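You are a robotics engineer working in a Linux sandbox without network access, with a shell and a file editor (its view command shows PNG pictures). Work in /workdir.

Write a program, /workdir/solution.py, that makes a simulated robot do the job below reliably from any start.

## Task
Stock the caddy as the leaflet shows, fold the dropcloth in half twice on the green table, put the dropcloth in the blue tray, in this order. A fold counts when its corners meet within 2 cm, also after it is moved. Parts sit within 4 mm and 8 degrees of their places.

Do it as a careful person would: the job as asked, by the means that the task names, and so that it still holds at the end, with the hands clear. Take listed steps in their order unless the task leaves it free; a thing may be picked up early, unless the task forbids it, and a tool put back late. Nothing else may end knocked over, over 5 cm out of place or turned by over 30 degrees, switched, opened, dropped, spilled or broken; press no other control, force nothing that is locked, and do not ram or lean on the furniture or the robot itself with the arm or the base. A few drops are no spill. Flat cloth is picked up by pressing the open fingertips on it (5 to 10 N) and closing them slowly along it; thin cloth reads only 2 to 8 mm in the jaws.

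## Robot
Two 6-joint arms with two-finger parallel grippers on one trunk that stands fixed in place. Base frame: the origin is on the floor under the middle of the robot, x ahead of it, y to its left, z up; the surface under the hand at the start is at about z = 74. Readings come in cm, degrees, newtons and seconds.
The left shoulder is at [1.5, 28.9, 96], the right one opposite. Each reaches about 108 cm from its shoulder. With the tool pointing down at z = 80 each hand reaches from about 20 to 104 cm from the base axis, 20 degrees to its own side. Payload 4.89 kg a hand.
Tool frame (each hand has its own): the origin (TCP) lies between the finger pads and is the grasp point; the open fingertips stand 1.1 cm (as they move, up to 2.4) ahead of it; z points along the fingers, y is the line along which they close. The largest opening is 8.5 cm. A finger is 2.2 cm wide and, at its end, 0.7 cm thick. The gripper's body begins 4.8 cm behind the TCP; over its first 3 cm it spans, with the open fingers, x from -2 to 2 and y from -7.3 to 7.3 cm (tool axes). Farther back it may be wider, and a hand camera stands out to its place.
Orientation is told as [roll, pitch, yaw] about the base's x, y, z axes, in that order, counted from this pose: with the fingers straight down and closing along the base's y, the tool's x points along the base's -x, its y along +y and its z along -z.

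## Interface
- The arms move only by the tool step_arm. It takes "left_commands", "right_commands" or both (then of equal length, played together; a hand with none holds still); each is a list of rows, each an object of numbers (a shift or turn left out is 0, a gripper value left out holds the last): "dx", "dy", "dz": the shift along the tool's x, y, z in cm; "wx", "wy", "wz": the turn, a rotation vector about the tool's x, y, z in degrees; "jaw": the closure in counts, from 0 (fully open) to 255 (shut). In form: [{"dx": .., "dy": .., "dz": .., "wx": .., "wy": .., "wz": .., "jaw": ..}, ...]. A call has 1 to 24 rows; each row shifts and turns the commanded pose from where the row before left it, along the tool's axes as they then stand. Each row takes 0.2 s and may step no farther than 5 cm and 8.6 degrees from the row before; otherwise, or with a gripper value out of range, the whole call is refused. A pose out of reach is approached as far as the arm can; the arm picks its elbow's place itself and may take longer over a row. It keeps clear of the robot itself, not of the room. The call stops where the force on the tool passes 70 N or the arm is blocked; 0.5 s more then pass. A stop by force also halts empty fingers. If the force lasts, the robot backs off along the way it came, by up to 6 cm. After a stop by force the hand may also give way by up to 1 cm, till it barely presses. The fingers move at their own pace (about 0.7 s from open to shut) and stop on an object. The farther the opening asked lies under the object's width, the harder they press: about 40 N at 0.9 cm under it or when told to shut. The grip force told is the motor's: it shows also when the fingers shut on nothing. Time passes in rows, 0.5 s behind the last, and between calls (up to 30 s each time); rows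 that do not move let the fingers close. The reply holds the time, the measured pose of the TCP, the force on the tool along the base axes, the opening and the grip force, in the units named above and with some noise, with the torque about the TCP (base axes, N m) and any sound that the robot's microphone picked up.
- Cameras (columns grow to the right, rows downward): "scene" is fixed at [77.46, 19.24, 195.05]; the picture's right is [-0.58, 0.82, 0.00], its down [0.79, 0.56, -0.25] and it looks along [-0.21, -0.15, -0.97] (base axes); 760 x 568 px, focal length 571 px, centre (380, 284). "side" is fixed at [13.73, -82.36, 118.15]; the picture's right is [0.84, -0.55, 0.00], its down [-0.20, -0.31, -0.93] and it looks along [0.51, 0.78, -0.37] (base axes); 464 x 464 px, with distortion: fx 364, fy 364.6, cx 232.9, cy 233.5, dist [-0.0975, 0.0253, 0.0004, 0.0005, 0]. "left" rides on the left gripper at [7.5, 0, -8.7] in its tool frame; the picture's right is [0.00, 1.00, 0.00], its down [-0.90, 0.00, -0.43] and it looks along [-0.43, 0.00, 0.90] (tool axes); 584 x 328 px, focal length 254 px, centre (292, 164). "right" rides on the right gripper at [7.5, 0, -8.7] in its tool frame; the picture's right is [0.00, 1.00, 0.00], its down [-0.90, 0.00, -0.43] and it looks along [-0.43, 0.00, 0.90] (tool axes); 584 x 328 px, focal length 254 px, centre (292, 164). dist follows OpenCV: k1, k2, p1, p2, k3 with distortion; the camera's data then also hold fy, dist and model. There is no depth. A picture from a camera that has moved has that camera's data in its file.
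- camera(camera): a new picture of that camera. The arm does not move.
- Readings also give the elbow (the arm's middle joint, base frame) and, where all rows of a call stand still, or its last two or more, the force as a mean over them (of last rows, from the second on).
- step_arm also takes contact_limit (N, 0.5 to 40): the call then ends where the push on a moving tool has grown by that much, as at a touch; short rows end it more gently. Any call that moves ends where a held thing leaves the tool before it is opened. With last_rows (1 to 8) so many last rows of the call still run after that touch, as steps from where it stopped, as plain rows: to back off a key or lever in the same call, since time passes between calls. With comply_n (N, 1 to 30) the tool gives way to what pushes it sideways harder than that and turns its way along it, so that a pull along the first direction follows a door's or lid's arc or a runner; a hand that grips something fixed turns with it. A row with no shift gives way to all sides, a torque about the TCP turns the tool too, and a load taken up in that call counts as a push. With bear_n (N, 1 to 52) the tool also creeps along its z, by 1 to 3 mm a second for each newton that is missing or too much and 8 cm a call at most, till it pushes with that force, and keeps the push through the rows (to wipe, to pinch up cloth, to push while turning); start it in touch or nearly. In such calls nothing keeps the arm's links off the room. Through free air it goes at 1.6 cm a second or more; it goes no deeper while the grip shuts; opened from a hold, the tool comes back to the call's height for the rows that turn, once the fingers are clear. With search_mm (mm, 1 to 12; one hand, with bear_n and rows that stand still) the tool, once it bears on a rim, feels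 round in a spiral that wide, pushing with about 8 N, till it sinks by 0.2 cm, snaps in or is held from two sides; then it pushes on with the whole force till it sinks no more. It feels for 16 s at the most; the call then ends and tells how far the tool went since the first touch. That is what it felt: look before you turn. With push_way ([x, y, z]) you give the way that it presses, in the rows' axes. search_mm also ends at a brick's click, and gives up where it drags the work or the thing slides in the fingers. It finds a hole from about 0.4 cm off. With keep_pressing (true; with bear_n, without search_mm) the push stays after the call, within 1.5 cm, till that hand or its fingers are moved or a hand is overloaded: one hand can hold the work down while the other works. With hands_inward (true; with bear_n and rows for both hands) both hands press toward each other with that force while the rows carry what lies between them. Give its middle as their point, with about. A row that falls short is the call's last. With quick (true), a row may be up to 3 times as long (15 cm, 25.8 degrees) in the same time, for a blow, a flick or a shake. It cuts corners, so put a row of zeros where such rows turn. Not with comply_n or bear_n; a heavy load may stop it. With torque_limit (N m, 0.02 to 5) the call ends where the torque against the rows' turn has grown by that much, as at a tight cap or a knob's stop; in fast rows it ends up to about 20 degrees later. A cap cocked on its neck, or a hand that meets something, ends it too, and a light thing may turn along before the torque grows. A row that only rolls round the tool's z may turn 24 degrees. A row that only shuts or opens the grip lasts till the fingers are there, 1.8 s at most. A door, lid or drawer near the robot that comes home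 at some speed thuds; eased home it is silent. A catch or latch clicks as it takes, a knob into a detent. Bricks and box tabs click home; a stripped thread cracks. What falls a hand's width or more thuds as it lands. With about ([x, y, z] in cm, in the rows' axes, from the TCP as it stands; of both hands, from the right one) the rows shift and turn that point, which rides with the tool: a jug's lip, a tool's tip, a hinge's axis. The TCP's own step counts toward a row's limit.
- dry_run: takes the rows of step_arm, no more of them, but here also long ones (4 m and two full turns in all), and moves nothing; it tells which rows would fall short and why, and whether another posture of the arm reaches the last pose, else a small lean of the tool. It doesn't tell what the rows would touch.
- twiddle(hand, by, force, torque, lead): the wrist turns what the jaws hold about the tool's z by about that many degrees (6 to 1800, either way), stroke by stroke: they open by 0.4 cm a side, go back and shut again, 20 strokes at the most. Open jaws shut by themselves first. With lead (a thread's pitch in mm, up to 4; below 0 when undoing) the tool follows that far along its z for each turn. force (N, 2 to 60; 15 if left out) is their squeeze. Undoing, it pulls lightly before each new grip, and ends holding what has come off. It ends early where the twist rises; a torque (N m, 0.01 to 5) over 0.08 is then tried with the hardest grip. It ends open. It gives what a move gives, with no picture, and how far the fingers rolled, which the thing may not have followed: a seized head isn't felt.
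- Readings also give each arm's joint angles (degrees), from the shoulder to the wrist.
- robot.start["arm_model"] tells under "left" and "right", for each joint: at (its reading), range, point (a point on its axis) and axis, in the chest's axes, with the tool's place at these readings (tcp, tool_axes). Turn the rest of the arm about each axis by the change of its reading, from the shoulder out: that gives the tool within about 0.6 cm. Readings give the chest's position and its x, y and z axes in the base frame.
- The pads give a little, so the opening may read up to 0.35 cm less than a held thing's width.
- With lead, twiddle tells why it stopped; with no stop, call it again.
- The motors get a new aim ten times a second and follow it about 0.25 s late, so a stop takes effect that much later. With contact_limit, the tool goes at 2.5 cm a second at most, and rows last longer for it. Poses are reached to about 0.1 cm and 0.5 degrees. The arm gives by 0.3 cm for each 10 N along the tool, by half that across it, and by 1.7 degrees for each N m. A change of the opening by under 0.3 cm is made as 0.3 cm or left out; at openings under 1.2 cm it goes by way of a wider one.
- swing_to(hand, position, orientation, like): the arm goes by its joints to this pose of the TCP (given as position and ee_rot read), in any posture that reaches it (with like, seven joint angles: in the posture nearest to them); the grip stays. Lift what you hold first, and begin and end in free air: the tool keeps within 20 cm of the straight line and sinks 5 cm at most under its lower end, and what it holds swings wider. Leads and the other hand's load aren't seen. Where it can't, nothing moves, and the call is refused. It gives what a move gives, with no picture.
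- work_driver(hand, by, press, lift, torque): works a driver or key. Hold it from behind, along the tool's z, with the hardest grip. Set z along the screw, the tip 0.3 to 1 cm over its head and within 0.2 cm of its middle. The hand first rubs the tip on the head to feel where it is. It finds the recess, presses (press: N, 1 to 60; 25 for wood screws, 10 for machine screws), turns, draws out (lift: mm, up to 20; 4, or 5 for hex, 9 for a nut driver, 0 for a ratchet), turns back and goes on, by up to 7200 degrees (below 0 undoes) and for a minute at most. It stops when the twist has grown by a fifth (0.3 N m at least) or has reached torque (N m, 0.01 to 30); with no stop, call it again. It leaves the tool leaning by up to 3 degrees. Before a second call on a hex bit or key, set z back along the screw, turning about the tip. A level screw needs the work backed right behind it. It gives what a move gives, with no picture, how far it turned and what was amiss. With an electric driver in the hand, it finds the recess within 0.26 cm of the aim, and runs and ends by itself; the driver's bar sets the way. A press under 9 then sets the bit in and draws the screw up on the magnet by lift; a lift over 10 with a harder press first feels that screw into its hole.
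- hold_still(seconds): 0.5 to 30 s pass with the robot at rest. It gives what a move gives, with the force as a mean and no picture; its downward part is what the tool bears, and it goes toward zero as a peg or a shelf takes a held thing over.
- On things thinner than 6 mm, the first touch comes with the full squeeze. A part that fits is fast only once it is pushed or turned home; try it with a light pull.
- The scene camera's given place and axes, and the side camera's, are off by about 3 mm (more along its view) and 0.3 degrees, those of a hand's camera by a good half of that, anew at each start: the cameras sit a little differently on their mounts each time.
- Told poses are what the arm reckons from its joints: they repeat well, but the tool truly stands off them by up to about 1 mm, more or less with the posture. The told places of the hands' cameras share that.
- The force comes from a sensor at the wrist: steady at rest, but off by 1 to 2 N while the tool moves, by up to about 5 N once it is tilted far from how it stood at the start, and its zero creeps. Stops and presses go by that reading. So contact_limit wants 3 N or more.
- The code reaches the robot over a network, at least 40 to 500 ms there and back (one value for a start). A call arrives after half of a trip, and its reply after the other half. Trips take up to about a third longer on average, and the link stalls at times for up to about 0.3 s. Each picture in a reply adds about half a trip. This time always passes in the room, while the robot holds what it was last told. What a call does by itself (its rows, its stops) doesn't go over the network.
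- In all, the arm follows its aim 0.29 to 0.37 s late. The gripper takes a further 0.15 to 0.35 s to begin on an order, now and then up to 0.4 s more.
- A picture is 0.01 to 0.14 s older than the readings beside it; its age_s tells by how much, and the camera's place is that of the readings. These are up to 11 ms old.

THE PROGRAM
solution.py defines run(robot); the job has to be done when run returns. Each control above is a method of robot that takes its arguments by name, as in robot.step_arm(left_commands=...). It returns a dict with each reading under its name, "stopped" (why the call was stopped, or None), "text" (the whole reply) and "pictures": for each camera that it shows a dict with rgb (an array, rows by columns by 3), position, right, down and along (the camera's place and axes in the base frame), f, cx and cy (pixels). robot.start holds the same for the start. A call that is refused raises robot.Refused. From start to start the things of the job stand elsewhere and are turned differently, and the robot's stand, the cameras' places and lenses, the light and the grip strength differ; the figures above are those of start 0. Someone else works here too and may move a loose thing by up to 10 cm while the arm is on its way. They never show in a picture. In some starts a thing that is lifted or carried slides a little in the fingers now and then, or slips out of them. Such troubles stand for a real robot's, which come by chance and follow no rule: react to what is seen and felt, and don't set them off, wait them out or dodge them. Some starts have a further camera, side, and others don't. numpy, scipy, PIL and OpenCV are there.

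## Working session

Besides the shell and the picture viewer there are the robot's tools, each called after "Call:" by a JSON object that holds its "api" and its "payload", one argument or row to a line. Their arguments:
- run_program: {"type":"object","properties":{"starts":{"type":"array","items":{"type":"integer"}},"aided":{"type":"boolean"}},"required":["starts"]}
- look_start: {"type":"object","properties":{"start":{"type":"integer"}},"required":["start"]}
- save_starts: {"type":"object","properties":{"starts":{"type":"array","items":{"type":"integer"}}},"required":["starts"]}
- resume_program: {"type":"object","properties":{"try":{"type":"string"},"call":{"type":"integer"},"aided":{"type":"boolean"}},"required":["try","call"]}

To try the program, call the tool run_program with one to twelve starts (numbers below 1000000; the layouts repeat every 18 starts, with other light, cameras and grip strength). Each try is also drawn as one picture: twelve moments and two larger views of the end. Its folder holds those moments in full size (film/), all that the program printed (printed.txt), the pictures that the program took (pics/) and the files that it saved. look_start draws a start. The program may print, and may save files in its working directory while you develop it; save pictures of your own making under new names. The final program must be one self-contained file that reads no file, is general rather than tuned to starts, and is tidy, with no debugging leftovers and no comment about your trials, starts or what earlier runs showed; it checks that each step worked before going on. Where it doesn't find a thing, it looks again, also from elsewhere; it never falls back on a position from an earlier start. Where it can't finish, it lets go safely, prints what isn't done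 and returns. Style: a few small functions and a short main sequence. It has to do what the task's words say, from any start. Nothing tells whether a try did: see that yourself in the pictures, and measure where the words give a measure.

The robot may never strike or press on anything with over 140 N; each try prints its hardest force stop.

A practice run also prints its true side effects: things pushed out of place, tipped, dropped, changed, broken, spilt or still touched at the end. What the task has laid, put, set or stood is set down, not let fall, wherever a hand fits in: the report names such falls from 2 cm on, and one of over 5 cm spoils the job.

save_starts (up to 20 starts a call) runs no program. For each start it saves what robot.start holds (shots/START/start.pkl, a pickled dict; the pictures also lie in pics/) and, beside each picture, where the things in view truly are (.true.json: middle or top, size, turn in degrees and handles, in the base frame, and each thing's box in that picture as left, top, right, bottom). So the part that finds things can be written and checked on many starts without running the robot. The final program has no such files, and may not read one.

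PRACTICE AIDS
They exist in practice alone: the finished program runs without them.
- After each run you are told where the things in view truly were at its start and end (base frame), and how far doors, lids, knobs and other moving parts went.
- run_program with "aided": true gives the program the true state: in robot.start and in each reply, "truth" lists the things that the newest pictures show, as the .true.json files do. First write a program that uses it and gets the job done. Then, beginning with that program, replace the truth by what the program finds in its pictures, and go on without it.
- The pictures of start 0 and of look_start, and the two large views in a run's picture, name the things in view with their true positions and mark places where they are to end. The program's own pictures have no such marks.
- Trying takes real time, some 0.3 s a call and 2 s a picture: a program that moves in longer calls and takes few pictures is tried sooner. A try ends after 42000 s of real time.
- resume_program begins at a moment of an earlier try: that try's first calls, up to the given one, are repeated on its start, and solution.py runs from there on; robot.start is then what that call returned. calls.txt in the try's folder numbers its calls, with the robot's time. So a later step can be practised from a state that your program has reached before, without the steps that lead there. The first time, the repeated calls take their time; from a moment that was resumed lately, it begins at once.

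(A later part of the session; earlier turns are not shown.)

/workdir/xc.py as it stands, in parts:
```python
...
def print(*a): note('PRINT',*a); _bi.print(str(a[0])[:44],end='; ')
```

Call:
{"api": "run_program", "payload": {
  "starts": [108,109,110,111,114,117,118,120,121,122,123,124],
  "aided": true
}}

```text
start 108: the program ran to its end; ended at 861 s after 637 calls; force stops 0; side effects: tk cloth is still touched; picture: runs/026_start108/film.png
truly, at the start (base frame, cm): sage sample pot middle [59.9, -31.9, 76.9], turned -70.0 degrees; brick sample pot middle [48.3, -10.2, 76.9], turned 37.0 degrees; slate sample pot middle [58.0, -43.5, 76.9], turned -97.0 degrees; trim sample pot middle [60.4, -16.9, 76.9], turned -137.0 degrees; mini roller sleeve middle [73.2, -24.8, 79.0], turned -162.0 degrees; mini roller sleeve middle [66.7, -29.7, 79.0], turned 116.0 degrees; painter tape roll middle [73.8, -6.6, 75.8], turned 66.0 degrees; wall filler bottle middle [74.0, -31.1, 79.0], turned -97.0 degrees; sanding block middle [69.6, -43.8, 77.3], turned -82.0 degrees; dropcloth middle [63.3, 17.7, 76.4], its own corners [[59.6, 22.5, 74.1], [62.1, 4.3, 76.0], [65.2, 19.8, 81.4], [68.7, 32.1, 74.1]], 18% lying open; green table top [65.5, 15.0, 74.0], turned -90.0 degrees; blue tray top [59.7, 51.0, 74.4], turned -71.0 degrees; leaflet middle [90.2, -25.0, 97.3], turned -90.0 degrees; paint caddy middle [44.0, -28.0, 77.0], turned -90.0 degrees; blue tray middle [59.7, 51.0, 76.0], turned -71.0 degrees
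truly, at the end (base frame, cm): sage sample pot middle [39.4, -18.5, 77.8], turned -70.0 degrees; brick sample pot middle [39.4, -24.8, 77.8], turned 138.0 degrees; slate sample pot middle [39.4, -31.2, 77.8], turned -136.0 degrees; trim sample pot middle [39.4, -37.6, 77.8], turned -176.0 degrees; mini roller sleeve middle [44.9, -18.2, 79.9], turned -163.0 degrees; mini roller sleeve middle [50.7, -18.2, 79.9], turned 116.0 degrees; painter tape roll middle [48.1, -28.0, 76.7], turned 29.0 degrees; wall filler bottle middle [47.9, -28.0, 79.9], turned -67.0 degrees; sanding block middle [47.8, -37.9, 78.2], turned -90.0 degrees; dropcloth middle [76.6, 20.0, 75.2], its own corners [[59.7, 25.8, 74.3], [64.6, 21.7, 74.5], [83.9, 4.1, 76.7], [82.4, 3.4, 76.3]], 29% lying open; green table top [65.5, 15.0, 74.0], turned -90.0 degrees; blue tray top [59.7, 51.0, 74.4], turned -71.0 degrees; leaflet middle [90.2, -25.0, 97.3], turned -90.0 degrees
thshshshshshsfF1 1.1; thslate

start 109: the program ran to its end; ended at 1057 s after 856 calls; force stops 0; side effects: none; picture: runs/026_start109/film.png
truly, at the start (base frame, cm): sage sample pot middle [69.3, -24.1, 76.9], turned -86.0 degrees; brick sample pot middle [68.1, -12.9, 76.9], turned -115.0 degrees; slate sample pot middle [62.1, -40.6, 76.9], turned 175.0 degrees; trim sample pot middle [54.9, 2.7, 76.9], turned 17.0 degrees; mini roller sleeve middle [75.9, -20.7, 79.0], turned 54.0 degrees; mini roller sleeve middle [82.8, -26.9, 79.0], turned 124.0 degrees; painter tape roll middle [79.8, -11.1, 75.8], turned 84.0 degrees; wall filler bottle middle [68.6, -35.6, 79.0], turned 122.0 degrees; sanding block middle [83.3, -37.2, 77.3], turned -59.0 degrees; dropcloth middle [62.2, 21.6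, 76.6], its own corners [[56.7, 23.7, 74.1], [67.2, 9.8, 77.1], [59.6, 19.9, 81.2], [57.9, 36.1, 74.1]], 17% lying open; green table top [75.5, 20.0, 74.0], turned -90.0 degrees; blue tray top [74.7, 66.7, 74.4], turned -86.0 degrees; paint caddy middle [54.0, -23.0, 77.0], turned -90.0 degrees
truly, at the end (base frame, cm): sage sample pot middle [49.3, -13.4, 77.8], turned -86.0 degrees; brick sample pot middle [49.4, -19.9, 77.8], turned -75.0 degrees; slate sample pot middle [49.3, -26.1, 77.8], turned 135.0 degrees; trim sample pot middle [49.5, -32.6, 77.8], turned -23.0 degrees; mini roller sleeve middle [60.8, -13.2, 79.9], turned 53.0 degrees; mini roller sleeve middle [55.0, -13.2, 79.9], turned 125.0 degrees; painter tape roll middle [57.9, -23.1, 76.7], turned 82.0 degrees; wall filler bottle middle [57.9, -23.0, 79.9], turned 122.0 degrees; sanding block middle [57.8, -33.1, 78.2], turned -90.0 degrees; dropcloth middle [64.3, 7.7, 74.3], its own corners [[56.5, -4.9, 74.1], [55.9, -4.2, 74.1], [55.7, -4.4, 74.4], [55.7, -4.7, 74.6]], 26% lying open; green table top [75.5, 20.0, 74.0], turned -90.0 degrees; blue tray top [74.7, 66.7, 74.4], turned -86.0 degrees; paint caddy middle [54.0, -23.0, 77.0], turned -90.0 degrees
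thshsfF1 0.7; fF2 1.0; cdropcloth: there is no room to handle the cl; F2 1.0; cdropcloth: there is no room to handle the cl; F2 1.0; cdropcloth: there is no room to handle the cl; F2 1.0; cdropcloth: there is no room to handle the cl; F2 1.0; cdropcloth: there is no room to handle the cl; F2 1.0; cdropcloth: there is no room to handle the cl; F2 1.0; cdropcloth: there is no room to handle the cl; F2 1.0; cdropcloth: there is no room to handle the cl; F2 1.0; cdropcloth: there is no room to handle the cl; F2 1.0; cdropcloth: there is no room to handle the cl; F2 1.0; cdropcloth: there is no room to handle the cl; F2 1.0; cdropcloth: there is no room to handle the cl; F2 1.0; cdropcloth: there is no room to handle the cl; F2 1.0; cdropcloth: there is no room to handle the cl; F2 1.0; cdropcloth: there is no room to handle the cl; F2 1.0; cdropcloth: there is no room to handle the cl; F2 1.0; cdropcloth: there is no room to handle the cl; F2 1.0; cdropcloth: there is no room to handle the cl; F2 1.0; cdropcloth: there is no room to handle the cl; F2 1.0; cdropcloth: there is no room to handle the cl; F2 1.0; cdropcloth: there is no room to handle the cl; EXC Unfinished('the dropcloth is not folded and in the tray')

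start 110: the program ran to its end; ended at 851 s after 653 calls; force stops 0; side effects: tk cloth is still touched; picture: runs/026_start110/film.png
truly, at the start (base frame, cm): sage sample pot middle [47.9, -30.3, 76.9], turned -136.0 degrees; brick sample pot middle [49.2, -11.1, 76.9], turned 178.0 degrees; slate sample pot middle [50.1, -38.1, 76.9], turned 96.0 degrees; trim sample pot middle [47.9, -18.2, 76.9], turned -13.0 degrees; mini roller sleeve middle [58.2, -12.5, 79.0], turned -138.0 degrees; mini roller sleeve middle [44.1, 4.2, 79.0], turned 161.0 degrees; painter tape roll middle [63.4, 0.7, 75.8], turned 41.0 degrees; wall filler bottle middle [64.7, -21.7, 79.0], turned -90.0 degrees; sanding block middle [65.2, -38.6, 77.3], turned 66.0 degrees; dropcloth middle [41.0, 19.3, 76.4], its own corners [[37.4, 23.8, 74.1], [37.7, 7.0, 76.5], [43.6, 22.1, 81.9], [46.9, 33.7, 74.1]], 17% lying open; green table top [55.5, 20.0, 74.0], turned -90.0 degrees; blue tray top [51.0, 58.6, 74.4], turned -110.0 degrees; leaflet middle [79.4, -19.5, 97.3], turned -90.0 degrees; paint caddy middle [34.0, -23.0, 77.0], turned -90.0 degrees
truly, at the end (base frame, cm): sage sample pot middle [29.3, -13.5, 77.8], turned -136.0 degrees; brick sample pot middle [29.4, -19.8, 77.8], turned -172.0 degrees; slate sample pot middle [29.4, -26.2, 77.8], turned 56.0 degrees; trim sample pot middle [29.4, -32.6, 77.8], turned -47.0 degrees; mini roller sleeve middle [40.7, -13.1, 79.9], turned -137.0 degrees; mini roller sleeve middle [34.9, -13.2, 79.9], turned 159.0 degrees; painter tape roll middle [38.1, -23.0, 76.7], turned 2.0 degrees; wall filler bottle middle [37.9, -23.1, 79.9], turned -90.0 degrees; sanding block middle [37.9, -33.0, 78.2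], turned 90.0 degrees; dropcloth middle [66.2, 28.1, 79.4], its own corners [[47.0, 15.6, 75.2], [84.3, 36.2, 83.9], [81.1, 38.1, 74.7], [41.4, 24.6, 74.2]], 26% lying open; green table top [55.5, 20.0, 74.0], turned -90.0 degrees; blue tray top [51.0, 58.6, 74.4], turned -110.0 degrees; blue tray middle [51.0, 58.6, 76.0], turned -110.0 degrees
thdropcloth: there is no room to handle the cl; thdropcloth: there is no room to handle the cl; thdropcloth: there is no room to handle the cl; thdropcloth: there is no room to handle the cl; thdropcloth: there is no room to handle the cl; thdropcloth: there is no room to handle the cl; thdropcloth: there is no room to handle the cl; tlate

start 111: the program ran to its end; ended at 884 s after 711 calls; force stops 0; side effects: tk cloth is still touched; picture: runs/026_start111/film.png
truly, at the start (base frame, cm): sage sample pot middle [43.9, -10.1, 76.9], turned -172.0 degrees; brick sample pot middle [51.7, -8.0, 76.9], turned 162.0 degrees; slate sample pot middle [51.2, -50.6, 76.9], turned -97.0 degrees; trim sample pot middle [55.5, -19.9, 76.9], turned -89.0 degrees; mini roller sleeve middle [67.9, -4.2, 79.0], turned 74.0 degrees; mini roller sleeve middle [63.5, -38.8, 79.0], turned 173.0 degrees; painter tape roll middle [66.4, -25.4, 75.8], turned 130.0 degrees; wall filler bottle middle [51.9, -42.7, 79.0], turned 169.0 degrees; sanding block middle [61.1, -45.8, 77.3], turned 67.0 degrees; dropcloth middle [45.1, 10.8, 76.8], its own corners [[39.8, 13.1, 74.1], [50.9, -0.1, 77.1], [41.6, 10.2, 80.8], [40.6, 24.3, 74.1]], 15% lying open; green table top [60.5, 10.0, 74.0], turned -90.0 degrees; blue tray top [57.8, 43.5, 74.4], turned -95.0 degrees; paint caddy middle [39.0, -33.0, 77.0], turned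 -90.0 degrees; leaflet middle [85.2, -30.0, 97.3], turned -90.0 degrees
truly, at the end (base frame, cm): sage sample pot middle [34.4, -23.5, 77.8], turned -171.0 degrees; brick sample pot middle [34.5, -29.9, 77.8], turned -167.0 degrees; slate sample pot middle [34.4, -36.3, 77.8], turned -57.0 degrees; trim sample pot middle [34.4, -42.8, 77.8], turned -44.0 degrees; mini roller sleeve middle [45.8, -23.3, 79.9], turned 72.0 degrees; mini roller sleeve middle [40.0, -23.2, 79.9], turned 173.0 degrees; painter tape roll middle [43.1, -32.9, 76.7], turned 92.0 degrees; wall filler bottle middle [42.9, -33.0, 79.9], turned 170.0 degrees; sanding block middle [42.9, -43.1, 78.2], turned 90.0 degrees; dropcloth middle [65.1, 12.5, 75.5], its own corners [[46.8, 25.1, 74.6], [69.1, -10.8, 74.1], [51.4, -1.4, 74.1], [65.1, 35.0, 79.4]], 44% lying open; green table top [60.5, 10.0, 74.0], turned -90.0 degrees; blue tray top [57.8, 43.5, 74.4], turned -95.0 degrees; blue tray middle [57.8, 43.5, 76.0], turned -95.0 degrees
tape roll: the fingers did not get hold of i; tape roll: stopped in row 9 (right hand): th; thshshshshshshshshslate

start 114: the program ran to its end; ended at 878 s after 726 calls; force stops 0; side effects: tk cloth is still touched; picture: runs/026_start114/film.png
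truly, at the start (base frame, cm): sage sample pot middle [79.0, -34.2, 76.9], turned -96.0 degrees; brick sample pot middle [78.4, -3.1, 76.9], turned -39.0 degrees; slate sample pot middle [68.1, -28.6, 76.9], turned 62.0 degrees; trim sample pot middle [81.2, -13.4, 76.9], turned 123.0 degrees; mini roller sleeve middle [69.1, -48.5, 79.0], turned -9.0 degrees; mini roller sleeve middle [67.7, -38.9, 79.0], turned 109.0 degrees; painter tape roll middle [80.8, -24.0, 75.8], turned 98.0 degrees; wall filler bottle middle [86.0, -41.3, 79.0], turned -22.0 degrees; sanding block middle [77.9, -47.1, 77.3], turned -83.0 degrees; dropcloth middle [64.2, 5.4, 76.4], its own corners [[59.7, 8.9, 74.1], [66.9, -7.6, 76.5], [63.9, 8.5, 82.3], [66.5, 20.8, 74.1]], 17% lying open; green table top [75.5, 10.0, 74.0], turned -90.0 degrees; blue tray top [72.7, 48.2, 74.4], turned -84.0 degrees; paint caddy middle [54.0, -33.0, 77.0], turned -90.0 degrees; leaflet middle [100.2, -30.0, 97.3], turned -90.0 degrees
truly, at the end (base frame, cm): sage sample pot middle [49.4, -23.3, 77.8], turned -99.0 degrees; brick sample pot middle [49.5, -29.7, 77.8], turned -3.0 degrees; slate sample pot middle [49.4, -36.3, 77.8], turned 99.0 degrees; trim sample pot middle [49.4, -42.6, 77.8], turned 162.0 degrees; mini roller sleeve middle [60.8, -23.1, 79.9], turned -9.0 degrees; mini roller sleeve middle [55.0, -23.1, 79.9], turned 109.0 degrees; painter tape roll middle [58.1, -32.9, 76.7], turned 31.0 degrees; wall filler bottle middle [58.0, -32.9, 79.9], turned -22.0 degrees; sanding block middle [57.9, -43.0, 78.2], turned -90.0 degrees; dropcloth middle [88.4, 20.0, 80.5], its own corners [[87.1, 18.2, 85.1], [92.8, 28.4, 77.7], [69.0, 19.1, 74.5], [77.8, 13.3, 74.1]], 18% lying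 open; green table top [75.5, 10.0, 74.0], turned -90.0 degrees; blue tray top [72.7, 48.2, 74.4], turned -84.0 degrees; blue tray middle [72.7, 48.2, 76.0], turned -84.0 degrees
thdropcloth: there is no room to handle the cl; thdropcloth: there is no room to handle the cl; thdropcloth: there is no room to handle the cl; thdropcloth: there is no room to handle the cl; thdropcloth: there is no room to handle the cl; thdropcloth: there is no room to handle the cl; thdropcloth: there is no room to handle the cl; thdropcloth: there is no room to handle the cl; thdropcloth: there is no room to handle the cl; tlate

start 117: the program ran to its end; ended at 588 s after 489 calls; force stops 0; side effects: none; picture: runs/026_start117/film.png
truly, at the start (base frame, cm): sage sample pot middle [63.9, -44.5, 76.9], turned -82.0 degrees; brick sample pot middle [62.7, -25.7, 76.9], turned -73.0 degrees; slate sample pot middle [77.9, -40.7, 76.9], turned -144.0 degrees; trim sample pot middle [62.5, -36.9, 76.9], turned -89.0 degrees; mini roller sleeve middle [56.3, -20.1, 79.0], turned -177.0 degrees; mini roller sleeve middle [71.1, -41.9, 79.0], turned 88.0 degrees; painter tape roll middle [75.5, -26.8, 75.8], turned 81.0 degrees; wall filler bottle middle [64.9, -53.0, 79.0], turned -131.0 degrees; sanding block middle [80.3, -51.8, 77.3], turned -87.0 degrees; dropcloth middle [57.1, 9.8, 76.6], its own corners [[53.9, 14.6, 74.1], [57.0, -3.5, 75.8], [60.6, 13.6, 81.4], [60.2, 24.1, 74.1]], 16% lying open; green table top [70.5, 5.0, 74.0], turned -90.0 degrees; blue tray top [56.4, 42.6, 74.4], turned -79.0 degrees; paint caddy middle [49.0, -38.0, 77.0], turned -90.0 degrees; blue tray middle [56.4, 42.6, 76.0], turned -79.0 degrees
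truly, at the end (base frame, cm): sage sample pot middle [44.4, -28.4, 77.8], turned -81.0 degrees; brick sample pot middle [44.5, -34.8, 77.8], turned -33.0 degrees; slate sample pot middle [44.4, -41.2, 77.8], turned 177.0 degrees; trim sample pot middle [44.4, -47.5, 77.8], turned -129.0 degrees; mini roller sleeve middle [55.8, -28.1, 79.9], turned -177.0 degrees; mini roller sleeve middle [49.9, -28.2, 79.9], turned 88.0 degrees; painter tape roll middle [52.9, -37.8, 76.7], turned 49.0 degrees; wall filler bottle middle [52.9, -38.0, 79.9], turned -131.0 degrees; sanding block middle [52.8, -48.0, 78.2], turned -90.0 degrees; dropcloth middle [56.0, 42.7, 74.7], its own corners [[69.6, 37.3, 74.5], [69.8, 36.8, 74.7], [69.8, 36.9, 74.8], [69.6, 36.9, 75.6]], 26% lying open; green table top [70.5, 5.0, 74.0], turned -90.0 degrees; blue tray top [56.4, 42.6, 74.4], turned -79.0 degrees; blue tray middle [56.4, 42.6, 76.0], turned -79.0 degrees; paint caddy middle [49.0, -38.0, 77.0], turned -90.0 degrees
thshsfF1 0.9; fF2 1.4; cF3 1.2; DONE

start 118: the program ran to its end; ended at 812 s after 608 calls; force stops 0; side effects: tk cloth is still touched; picture: runs/026_start118/film.png
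truly, at the start (base frame, cm): sage sample pot middle [83.5, -36.1, 76.9], turned 153.0 degrees; brick sample pot middle [68.6, -10.1, 76.9], turned -163.0 degrees; slate sample pot middle [71.2, -48.7, 76.9], turned -86.0 degrees; trim sample pot middle [67.7, -24.3, 76.9], turned 96.0 degrees; mini roller sleeve middle [81.5, -26.4, 79.0], turned -78.0 degrees; mini roller sleeve middle [70.7, -42.5, 79.0], turned -163.0 degrees; painter tape roll middle [80.5, -14.7, 75.8], turned -16.0 degrees; wall filler bottle middle [86.0, -42.9, 79.0], turned -107.0 degrees; sanding block middle [78.7, -55.6, 77.3], turned -99.0 degrees; dropcloth middle [62.7, 3.1, 76.7], its own corners [[57.6, 5.8, 74.1], [66.3, -9.1, 77.0], [58.5, 1.2, 80.3], [58.3, 16.8, 74.1]], 15% lying open; green table top [75.5, 5.0, 74.0], turned -90.0 degrees; blue tray top [62.4, 39.1, 74.4], turned -73.0 degrees; paint caddy middle [54.0, -38.0, 77.0], turned -90.0 degrees; blue tray middle [62.4, 39.1, 76.0], turned -73.0 degrees
truly, at the end (base frame, cm): sage sample pot middle [49.4, -28.4, 77.8], turned 153.0 degrees; brick sample pot middle [49.4, -34.8, 77.8], turned -124.0 degrees; slate sample pot middle [49.4, -41.1, 77.8], turned -126.0 degrees; trim sample pot middle [49.4, -47.6, 77.8], turned 58.0 degrees; mini roller sleeve middle [60.8, -28.1, 79.9], turned -78.0 degrees; mini roller sleeve middle [55.0, -28.2, 79.9], turned -118.0 degrees; painter tape roll middle [58.0, -38.1, 76.7], turned -19.0 degrees; wall filler bottle middle [57.9, -38.0, 79.9], turned -107.0 degrees; sanding block middle [57.9, -48.0, 78.2], turned -90.0 degrees; dropcloth middle [78.1, 3.6, 74.8], its own corners [[57.1, 21.3, 74.1], [65.0, -8.9, 74.1], [94.7, -5.0, 74.1], [83.9, 25.6, 76.3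]], 59% lying open; green table top [75.5, 5.0, 74.0], turned -90.0 degrees; blue tray top [62.4, 39.1, 74.4], turned -73.0 degrees; blue tray middle [62.4, 39.1, 76.0], turned -73.0 degrees
thshshshshshshshslate

start 120: the program ran to its end; ended at 854 s after 743 calls; force stops 0; side effects: none; picture: runs/026_start120/film.png
truly, at the start (base frame, cm): sage sample pot middle [68.1, -45.7, 76.9], turned -83.0 degrees; brick sample pot middle [58.9, -24.9, 76.9], turned 162.0 degrees; slate sample pot middle [67.9, -58.6, 76.9], turned 162.0 degrees; trim sample pot middle [75.9, -20.6, 76.9], turned -85.0 degrees; mini roller sleeve middle [78.1, -48.9, 79.0], turned -22.0 degrees; mini roller sleeve middle [85.8, -42.2, 79.0], turned -23.0 degrees; painter tape roll middle [74.4, -32.0, 75.8], turned -138.0 degrees; wall filler bottle middle [87.1, -54.5, 79.0], turned 5.0 degrees; sanding block middle [84.2, -61.5, 77.3], turned -102.0 degrees; dropcloth middle [60.7, -3.6, 76.3], its own corners [[55.5, -0.4, 74.1], [64.1, -16.4, 75.8], [62.9, 1.3, 80.8], [59.6, 11.7, 74.1]], 19% lying open; green table top [75.5, -5.0, 74.0], turned -90.0 degrees; blue tray top [61.5, 36.6, 74.4], turned -90.0 degrees; paint caddy middle [54.0, -48.0, 77.0], turned -90.0 degrees
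truly, at the end (base frame, cm): sage sample pot middle [49.3, -38.4, 77.8], turned -83.0 degrees; brick sample pot middle [49.4, -44.9, 77.8], turned -158.0 degrees; slate sample pot middle [49.4, -51.2, 77.8], turned 122.0 degrees; trim sample pot middle [49.4, -57.6, 77.8], turned -125.0 degrees; mini roller sleeve middle [55.0, -38.2, 79.9], turned -21.0 degrees; mini roller sleeve middle [60.8, -38.3, 79.9], turned -22.0 degrees; painter tape roll middle [58.2, -48.0, 76.7], turned -176.0 degrees; wall filler bottle middle [58.0, -48.0, 79.9], turned 7.0 degrees; sanding block middle [57.9, -58.0, 78.2], turned -90.0 degrees; dropcloth middle [57.7, -7.9, 74.2], its own corners [[46.0, -24.7, 74.9], [46.4, -27.1, 74.1], [43.1, 7.9, 74.1], [47.0, 10.8, 74.1]], 53% lying open; green table top [75.5, -5.0, 74.0], turned -90.0 degrees; blue tray top [61.5, 36.6, 74.4], turned -90.0 degrees; paint caddy middle [54.0, -48.0, 77.0], turned -90.0 degrees
thshsfF1 5.0; thshsdropcloth: there is no room to handle the cl; thshsfF1 4.9; late

start 121: the program ran to its end; ended at 758 s after 666 calls; force stops 0; side effects: tk cloth is still touched; picture: runs/026_start121/film.png
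truly, at the start (base frame, cm): sage sample pot middle [53.7, -51.2, 76.9], turned -55.0 degrees; brick sample pot middle [55.1, -35.7, 76.9], turned 90.0 degrees; slate sample pot middle [55.7, -62.3, 76.9], turned -66.0 degrees; trim sample pot middle [44.4, -24.2, 76.9], turned 35.0 degrees; mini roller sleeve middle [54.8, -44.6, 79.0], turned -90.0 degrees; mini roller sleeve middle [46.3, -65.0, 79.0], turned 6.0 degrees; painter tape roll middle [69.2, -39.9, 75.8], turned 76.0 degrees; wall filler bottle middle [70.1, -55.3, 79.0], turned 140.0 degrees; sanding block middle [62.5, -56.7, 77.3], turned -10.0 degrees; dropcloth middle [46.6, -7.5, 76.5], its own corners [[41.6, -5.0, 74.1], [50.2, -20.0, 76.9], [43.0, -5.8, 80.5], [43.9, 8.2, 74.1]], 16% lying open; green table top [60.5, -5.0, 74.0], turned -90.0 degrees; blue tray top [55.4, 34.7, 74.4], turned -87.0 degrees; paint caddy middle [39.0, -48.0, 77.0], turned -90.0 degrees
truly, at the end (base frame, cm): sage sample pot middle [34.4, -38.4, 77.8], turned -54.0 degrees; brick sample pot middle [34.5, -44.8, 77.8], turned 130.0 degrees; slate sample pot middle [34.4, -51.1, 77.8], turned -105.0 degrees; trim sample pot middle [34.4, -57.6, 77.8], turned -5.0 degrees; mini roller sleeve middle [45.8, -38.2, 79.9], turned -75.0 degrees; mini roller sleeve middle [40.0, -38.1, 79.9], turned 7.0 degrees; painter tape roll middle [43.0, -47.8, 76.7], turned 43.0 degrees; wall filler bottle middle [42.9, -47.9, 79.9], turned 140.0 degrees; sanding block middle [43.0, -57.9, 78.2], turned -90.0 degrees; dropcloth middle [75.7, -3.6, 75.4], its own corners [[83.6, 7.2, 74.2], [65.8, -3.9, 74.1], [48.0, -0.3, 74.4], [78.9, -15.7, 76.6]], 37% lying open; green table top [60.5, -5.0, 74.0], turned -90.0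 degrees; blue tray top [55.4, 34.7, 74.4], turned -87.0 degrees; leaflet middle [85.2, -45.0, 97.3], turned -90.0 degrees
thshshshshshshshshslate

start 122: the program ran to its end; ended at 853 s after 542 calls; force stops 0; side effects: tk cloth is still touched; picture: runs/026_start122/film.png
truly, at the start (base frame, cm): sage sample pot middle [64.0, -36.5, 76.9], turned -168.0 degrees; brick sample pot middle [69.7, -6.3, 76.9], turned 107.0 degrees; slate sample pot middle [68.5, -46.7, 76.9], turned -114.0 degrees; trim sample pot middle [50.6, -4.1, 77.0], turned -57.0 degrees; mini roller sleeve middle [72.7, -22.3, 79.0], turned -166.0 degrees; mini roller sleeve middle [73.0, -34.4, 79.0], turned 19.0 degrees; painter tape roll middle [81.6, -24.8, 75.8], turned 88.0 degrees; wall filler bottle middle [80.6, -37.6, 79.0], turned 49.0 degrees; sanding block middle [81.3, -48.2, 77.3], turned 130.0 degrees; dropcloth middle [56.6, 7.1, 76.5], its own corners [[51.0, 8.2, 74.1], [57.1, -4.2, 74.1], [58.3, 15.6, 80.3], [53.5, 22.3, 74.1]], 18% lying open; green table top [70.5, 10.0, 74.0], turned -90.0 degrees; blue tray top [61.6, 54.1, 74.4], turned -95.0 degrees; paint caddy middle [49.0, -33.0, 77.0], turned -90.0 degrees; leaflet middle [95.2, -30.0, 97.3], turned -90.0 degrees
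truly, at the end (base frame, cm): sage sample pot middle [44.3, -23.4, 77.8], turned -169.0 degrees; brick sample pot middle [44.3, -29.8, 77.8], turned 148.0 degrees; slate sample pot middle [44.3, -36.2, 77.8], turned -76.0 degrees; trim sample pot middle [44.2, -42.6, 77.8], turned -18.0 degrees; mini roller sleeve middle [55.7, -23.2, 79.9], turned -163.0 degrees; mini roller sleeve middle [49.9, -23.2, 79.9], turned 17.0 degrees; painter tape roll middle [52.8, -33.1, 76.7], turned 82.0 degrees; wall filler bottle middle [52.8, -33.1, 79.9], turned 48.0 degrees; sanding block middle [52.8, -43.0, 78.2], turned 90.0 degrees; dropcloth middle [78.2, 17.6, 79.8], its own corners [[64.8, 13.4, 74.4], [90.1, 26.1, 88.8], [72.9, 19.2, 74.6], [59.1, 1.6, 74.7]], 25% lying open; green table top [70.5, 10.0, 74.0], turned -90.0 degrees; blue tray top [61.6, 54.1, 74.4], turned -95.0 degrees
thshshshshshdropcloth: there is no room to handle the cl; tlate

start 123: the program ran to its end; ended at 830 s after 735 calls; force stops 0; side effects: tk cloth is still touched; picture: runs/026_start123/film.png
truly, at the start (base frame, cm): sage sample pot middle [53.5, -52.0, 76.9], turned -102.0 degrees; brick sample pot middle [43.7, -21.4, 76.9], turned 145.0 degrees; slate sample pot middle [58.2, -63.5, 76.9], turned 108.0 degrees; trim sample pot middle [52.5, -41.1, 76.9], turned -87.0 degrees; mini roller sleeve middle [61.7, -52.2, 79.0], turned 19.0 degrees; mini roller sleeve middle [69.6, -44.3, 79.0], turned 167.0 degrees; painter tape roll middle [66.5, -28.0, 75.8], turned -4.0 degrees; wall filler bottle middle [46.2, -30.7, 79.0], turned 15.0 degrees; sanding block middle [68.4, -59.4, 77.3], turned 93.0 degrees; dropcloth middle [53.8, -5.1, 76.3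], its own corners [[47.9, -2.6, 74.1], [58.5, -17.2, 76.6], [57.8, 0.0, 80.8], [51.4, 10.1, 74.1]], 18% lying open; green table top [60.5, -5.0, 74.0], turned -90.0 degrees; blue tray top [58.5, 35.7, 74.4], turned -111.0 degrees; paint caddy middle [39.0, -48.0, 77.0], turned -90.0 degrees
truly, at the end (base frame, cm): sage sample pot middle [34.3, -38.5, 77.8], turned -101.0 degrees; brick sample pot middle [34.3, -44.9, 77.8], turned -175.0 degrees; slate sample pot middle [34.3, -51.3, 77.8], turned 145.0 degrees; trim sample pot middle [34.4, -57.7, 77.8], turned -127.0 degrees; mini roller sleeve middle [39.9, -38.2, 79.9], turned 18.0 degrees; mini roller sleeve middle [45.7, -38.2, 79.9], turned 167.0 degrees; painter tape roll middle [42.9, -47.8, 76.7], turned -38.0 degrees; wall filler bottle middle [42.9, -48.0, 79.9], turned 14.0 degrees; sanding block middle [42.7, -57.9, 78.2], turned 90.0 degrees; dropcloth middle [66.8, -1.9, 77.9], its own corners [[64.8, 2.8, 74.3], [57.4, -19.6, 74.2], [48.9, -6.6, 75.1], [79.5, 7.5, 86.6]], 35% lying open; green table top [60.5, -5.0, 74.0], turned -90.0 degrees; blue tray top [58.5, 35.7, 74.4], turned -111.0 degrees; blue tray middle [58.5, 35.7, 76.0], turned -111.0 degrees
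thshshshshshshshshshstlate

start 124: the program ran to its end; ended at 847 s after 697 calls; force stops 0; side effects: tk cloth is still touched; picture: runs/026_start124/film.png
truly, at the start (base frame, cm): sage sample pot middle [77.9, -35.4, 76.9], turned 81.0 degrees; brick sample pot middle [60.9, -20.0, 76.9], turned -135.0 degrees; slate sample pot middle [58.2, -53.2, 76.9], turned -73.0 degrees; trim sample pot middle [58.5, -34.0, 76.9], turned -88.0 degrees; mini roller sleeve middle [64.7, -33.6, 79.0], turned 10.0 degrees; mini roller sleeve middle [62.2, -44.2, 79.0], turned 53.0 degrees; painter tape roll middle [73.5, -19.1, 75.8], turned -45.0 degrees; wall filler bottle middle [72.3, -45.4, 79.0], turned -125.0 degrees; sanding block middle [74.5, -52.6, 77.3], turned -96.0 degrees; dropcloth middle [57.4, 9.1, 76.3], its own corners [[52.7, 13.0, 74.1], [60.1, -3.6, 75.5], [59.4, 13.4, 79.8], [61.6, 23.8, 74.1]], 18% lying open; green table top [65.5, 5.0, 74.0], turned -90.0 degrees; blue tray top [63.0, 45.2, 74.4], turned -84.0 degrees; paint caddy middle [44.0, -38.0, 77.0], turned -90.0 degrees
truly, at the end (base frame, cm): sage sample pot middle [39.4, -28.5, 77.8], turned 81.0 degrees; brick sample pot middle [39.4, -34.8, 77.8], turned -95.0 degrees; slate sample pot middle [39.4, -41.2, 77.8], turned -113.0 degrees; trim sample pot middle [39.4, -47.7, 77.8], turned -124.0 degrees; mini roller sleeve middle [44.9, -28.2, 79.9], turned 10.0 degrees; mini roller sleeve middle [50.9, -28.2, 79.9], turned 53.0 degrees; painter tape roll middle [47.9, -38.0, 76.7], turned -4.0 degrees; wall filler bottle middle [47.9, -38.0, 79.9], turned -125.0 degrees; sanding block middle [47.8, -48.0, 78.2], turned -90.0 degrees; dropcloth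 middle [60.9, 5.6, 75.1], its own corners [[67.1, -15.8, 74.2], [69.1, 19.5, 82.2], [46.8, 17.3, 74.1], [45.8, -17.2, 76.3]], 62% lying open; green table top [65.5, 5.0, 74.0], turned -90.0 degrees; blue tray top [63.0, 45.2, 74.4], turned -84.0 degrees; blue tray middle [63.0, 45.2, 76.0], turned -84.0 degrees
sample pot: stopped in row 8 (right hand): t; thshshshshshshshshslate
```

```bash
cd /workdir; for s in 108 109 111 117 118 120; do echo "== $s"; grep -E "^(PLAN|PINCH|TAUT|CLOTH (taut|shaken|seen)|STATE|hem|PRINT)" runs/026_start$s/log.txt | head -3 | cut -c1-220; done; cat t47.py
```

```text
== 108
CLOTH seen ((59.60 22.50 74.10) (62.10 4.30 76.00) (65.20 19.80 81.40) (68.70 32.10 74.10)) 0.18 82.60 sides [18.47 16.7  14.73 13.23] diag [ 9.59 28.64]
STATE 0 False 
PLAN trailing_plans ([66.74 28.61]) 0 0.00 ([ 22.49   0.8  134.47]) ([83.93 27.99 93.47])
== 109
CLOTH seen ((56.70 23.70 74.10) (67.20 9.80 77.10) (59.60 19.90 81.20) (57.90 36.10 74.10)) 0.17 82.80 sides [17.68 13.29 17.77 12.46] diag [ 8.56 28.06]
STATE 0 False 
PLAN trailing_plans ([58.85 32.5 ]) 0 0.00 ([ 32.7    9.09 134.47]) ([93.93 33.1  93.52])
== 111
PRINT tape roll: the fingers did not get hold of it
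PRINT tape roll: stopped in row 9 (right hand): the held thing left the tool; the commanded pose is now the measured one
CLOTH seen ((39.80 13.10 74.10) (50.90 -0.10 77.10) (41.60 10.20 80.80) (40.60 24.30 74.10)) 0.15 83.90 sides [17.51 14.36 15.64 11.23] diag [ 7.52 26.65]
== 117
CLOTH seen ((53.90 14.60 74.10) (57.00 -3.50 75.80) (60.60 13.60 81.40) (60.20 24.10 74.10)) 0.16 82.00 sides [18.44 18.35 12.79 11.4 ] diag [ 9.96 27.84]
STATE 0 False 
PLAN trailing_plans ([59.5  19.78]) 0 0.00 ([ 27.67  -7.58 134.47]) ([89.04 17.96 93.47])
== 118
CLOTH seen ((57.60 5.80 74.10) (66.40 -9.10 77.00) (58.50 1.20 80.30) (58.30 16.80 74.10)) 0.15 83.50 sides [17.55 13.39 16.79 11.02] diag [ 7.77 27.29]
STATE 0 False 
PLAN trailing_plans ([59.88 12.86]) 0 0.00 ([ 32.61 -10.09 134.47]) ([93.66 18.03 93.61])
== 120
CLOTH seen ((55.50 -0.40 74.10) (64.10 -16.40 75.80) (62.90 1.30 80.80) (59.60 11.70 74.10)) 0.19 82.10 sides [18.24 18.43 12.8  12.78] diag [10.13 28.51]
STATE 0 False 
PLAN trailing_plans ([59.17  7.79]) 0 0.00 ([ 32.48 -15.72 134.5 ]) ([93.44  8.28 93.65])
import re,sys
run=sys.argv[1]
for s in sys.argv[2:]:
    L=open(f'runs/{run}_start{s}/log.txt').read().split('\n'); k=0
    for i,l in enumerate(L):
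        if l.startswith('PLAN'): span=l[l.index(')'):].split()[2]
        if l.startswith('CLOTH hung'):
            sn=[x.split()[1] for x in L[i-3:i] if x.startswith('  snap')]
            F=[re.search(r'F (\[[^\]]*\])',x).group(1) for x in L[i-5:i] if x.startswith('  > lead')][-2:]
            print(s,k,span,sn,F); k+=1
```

```bash
cd /workdir && python3 t32.py 026 0-8 0.27 109 117 108 111 118 120 && python3 -c "
import cv2; print(cv2.imread('/workdir/v/a.png').shape)"
```

```text
(1338, 1904, 3)
```

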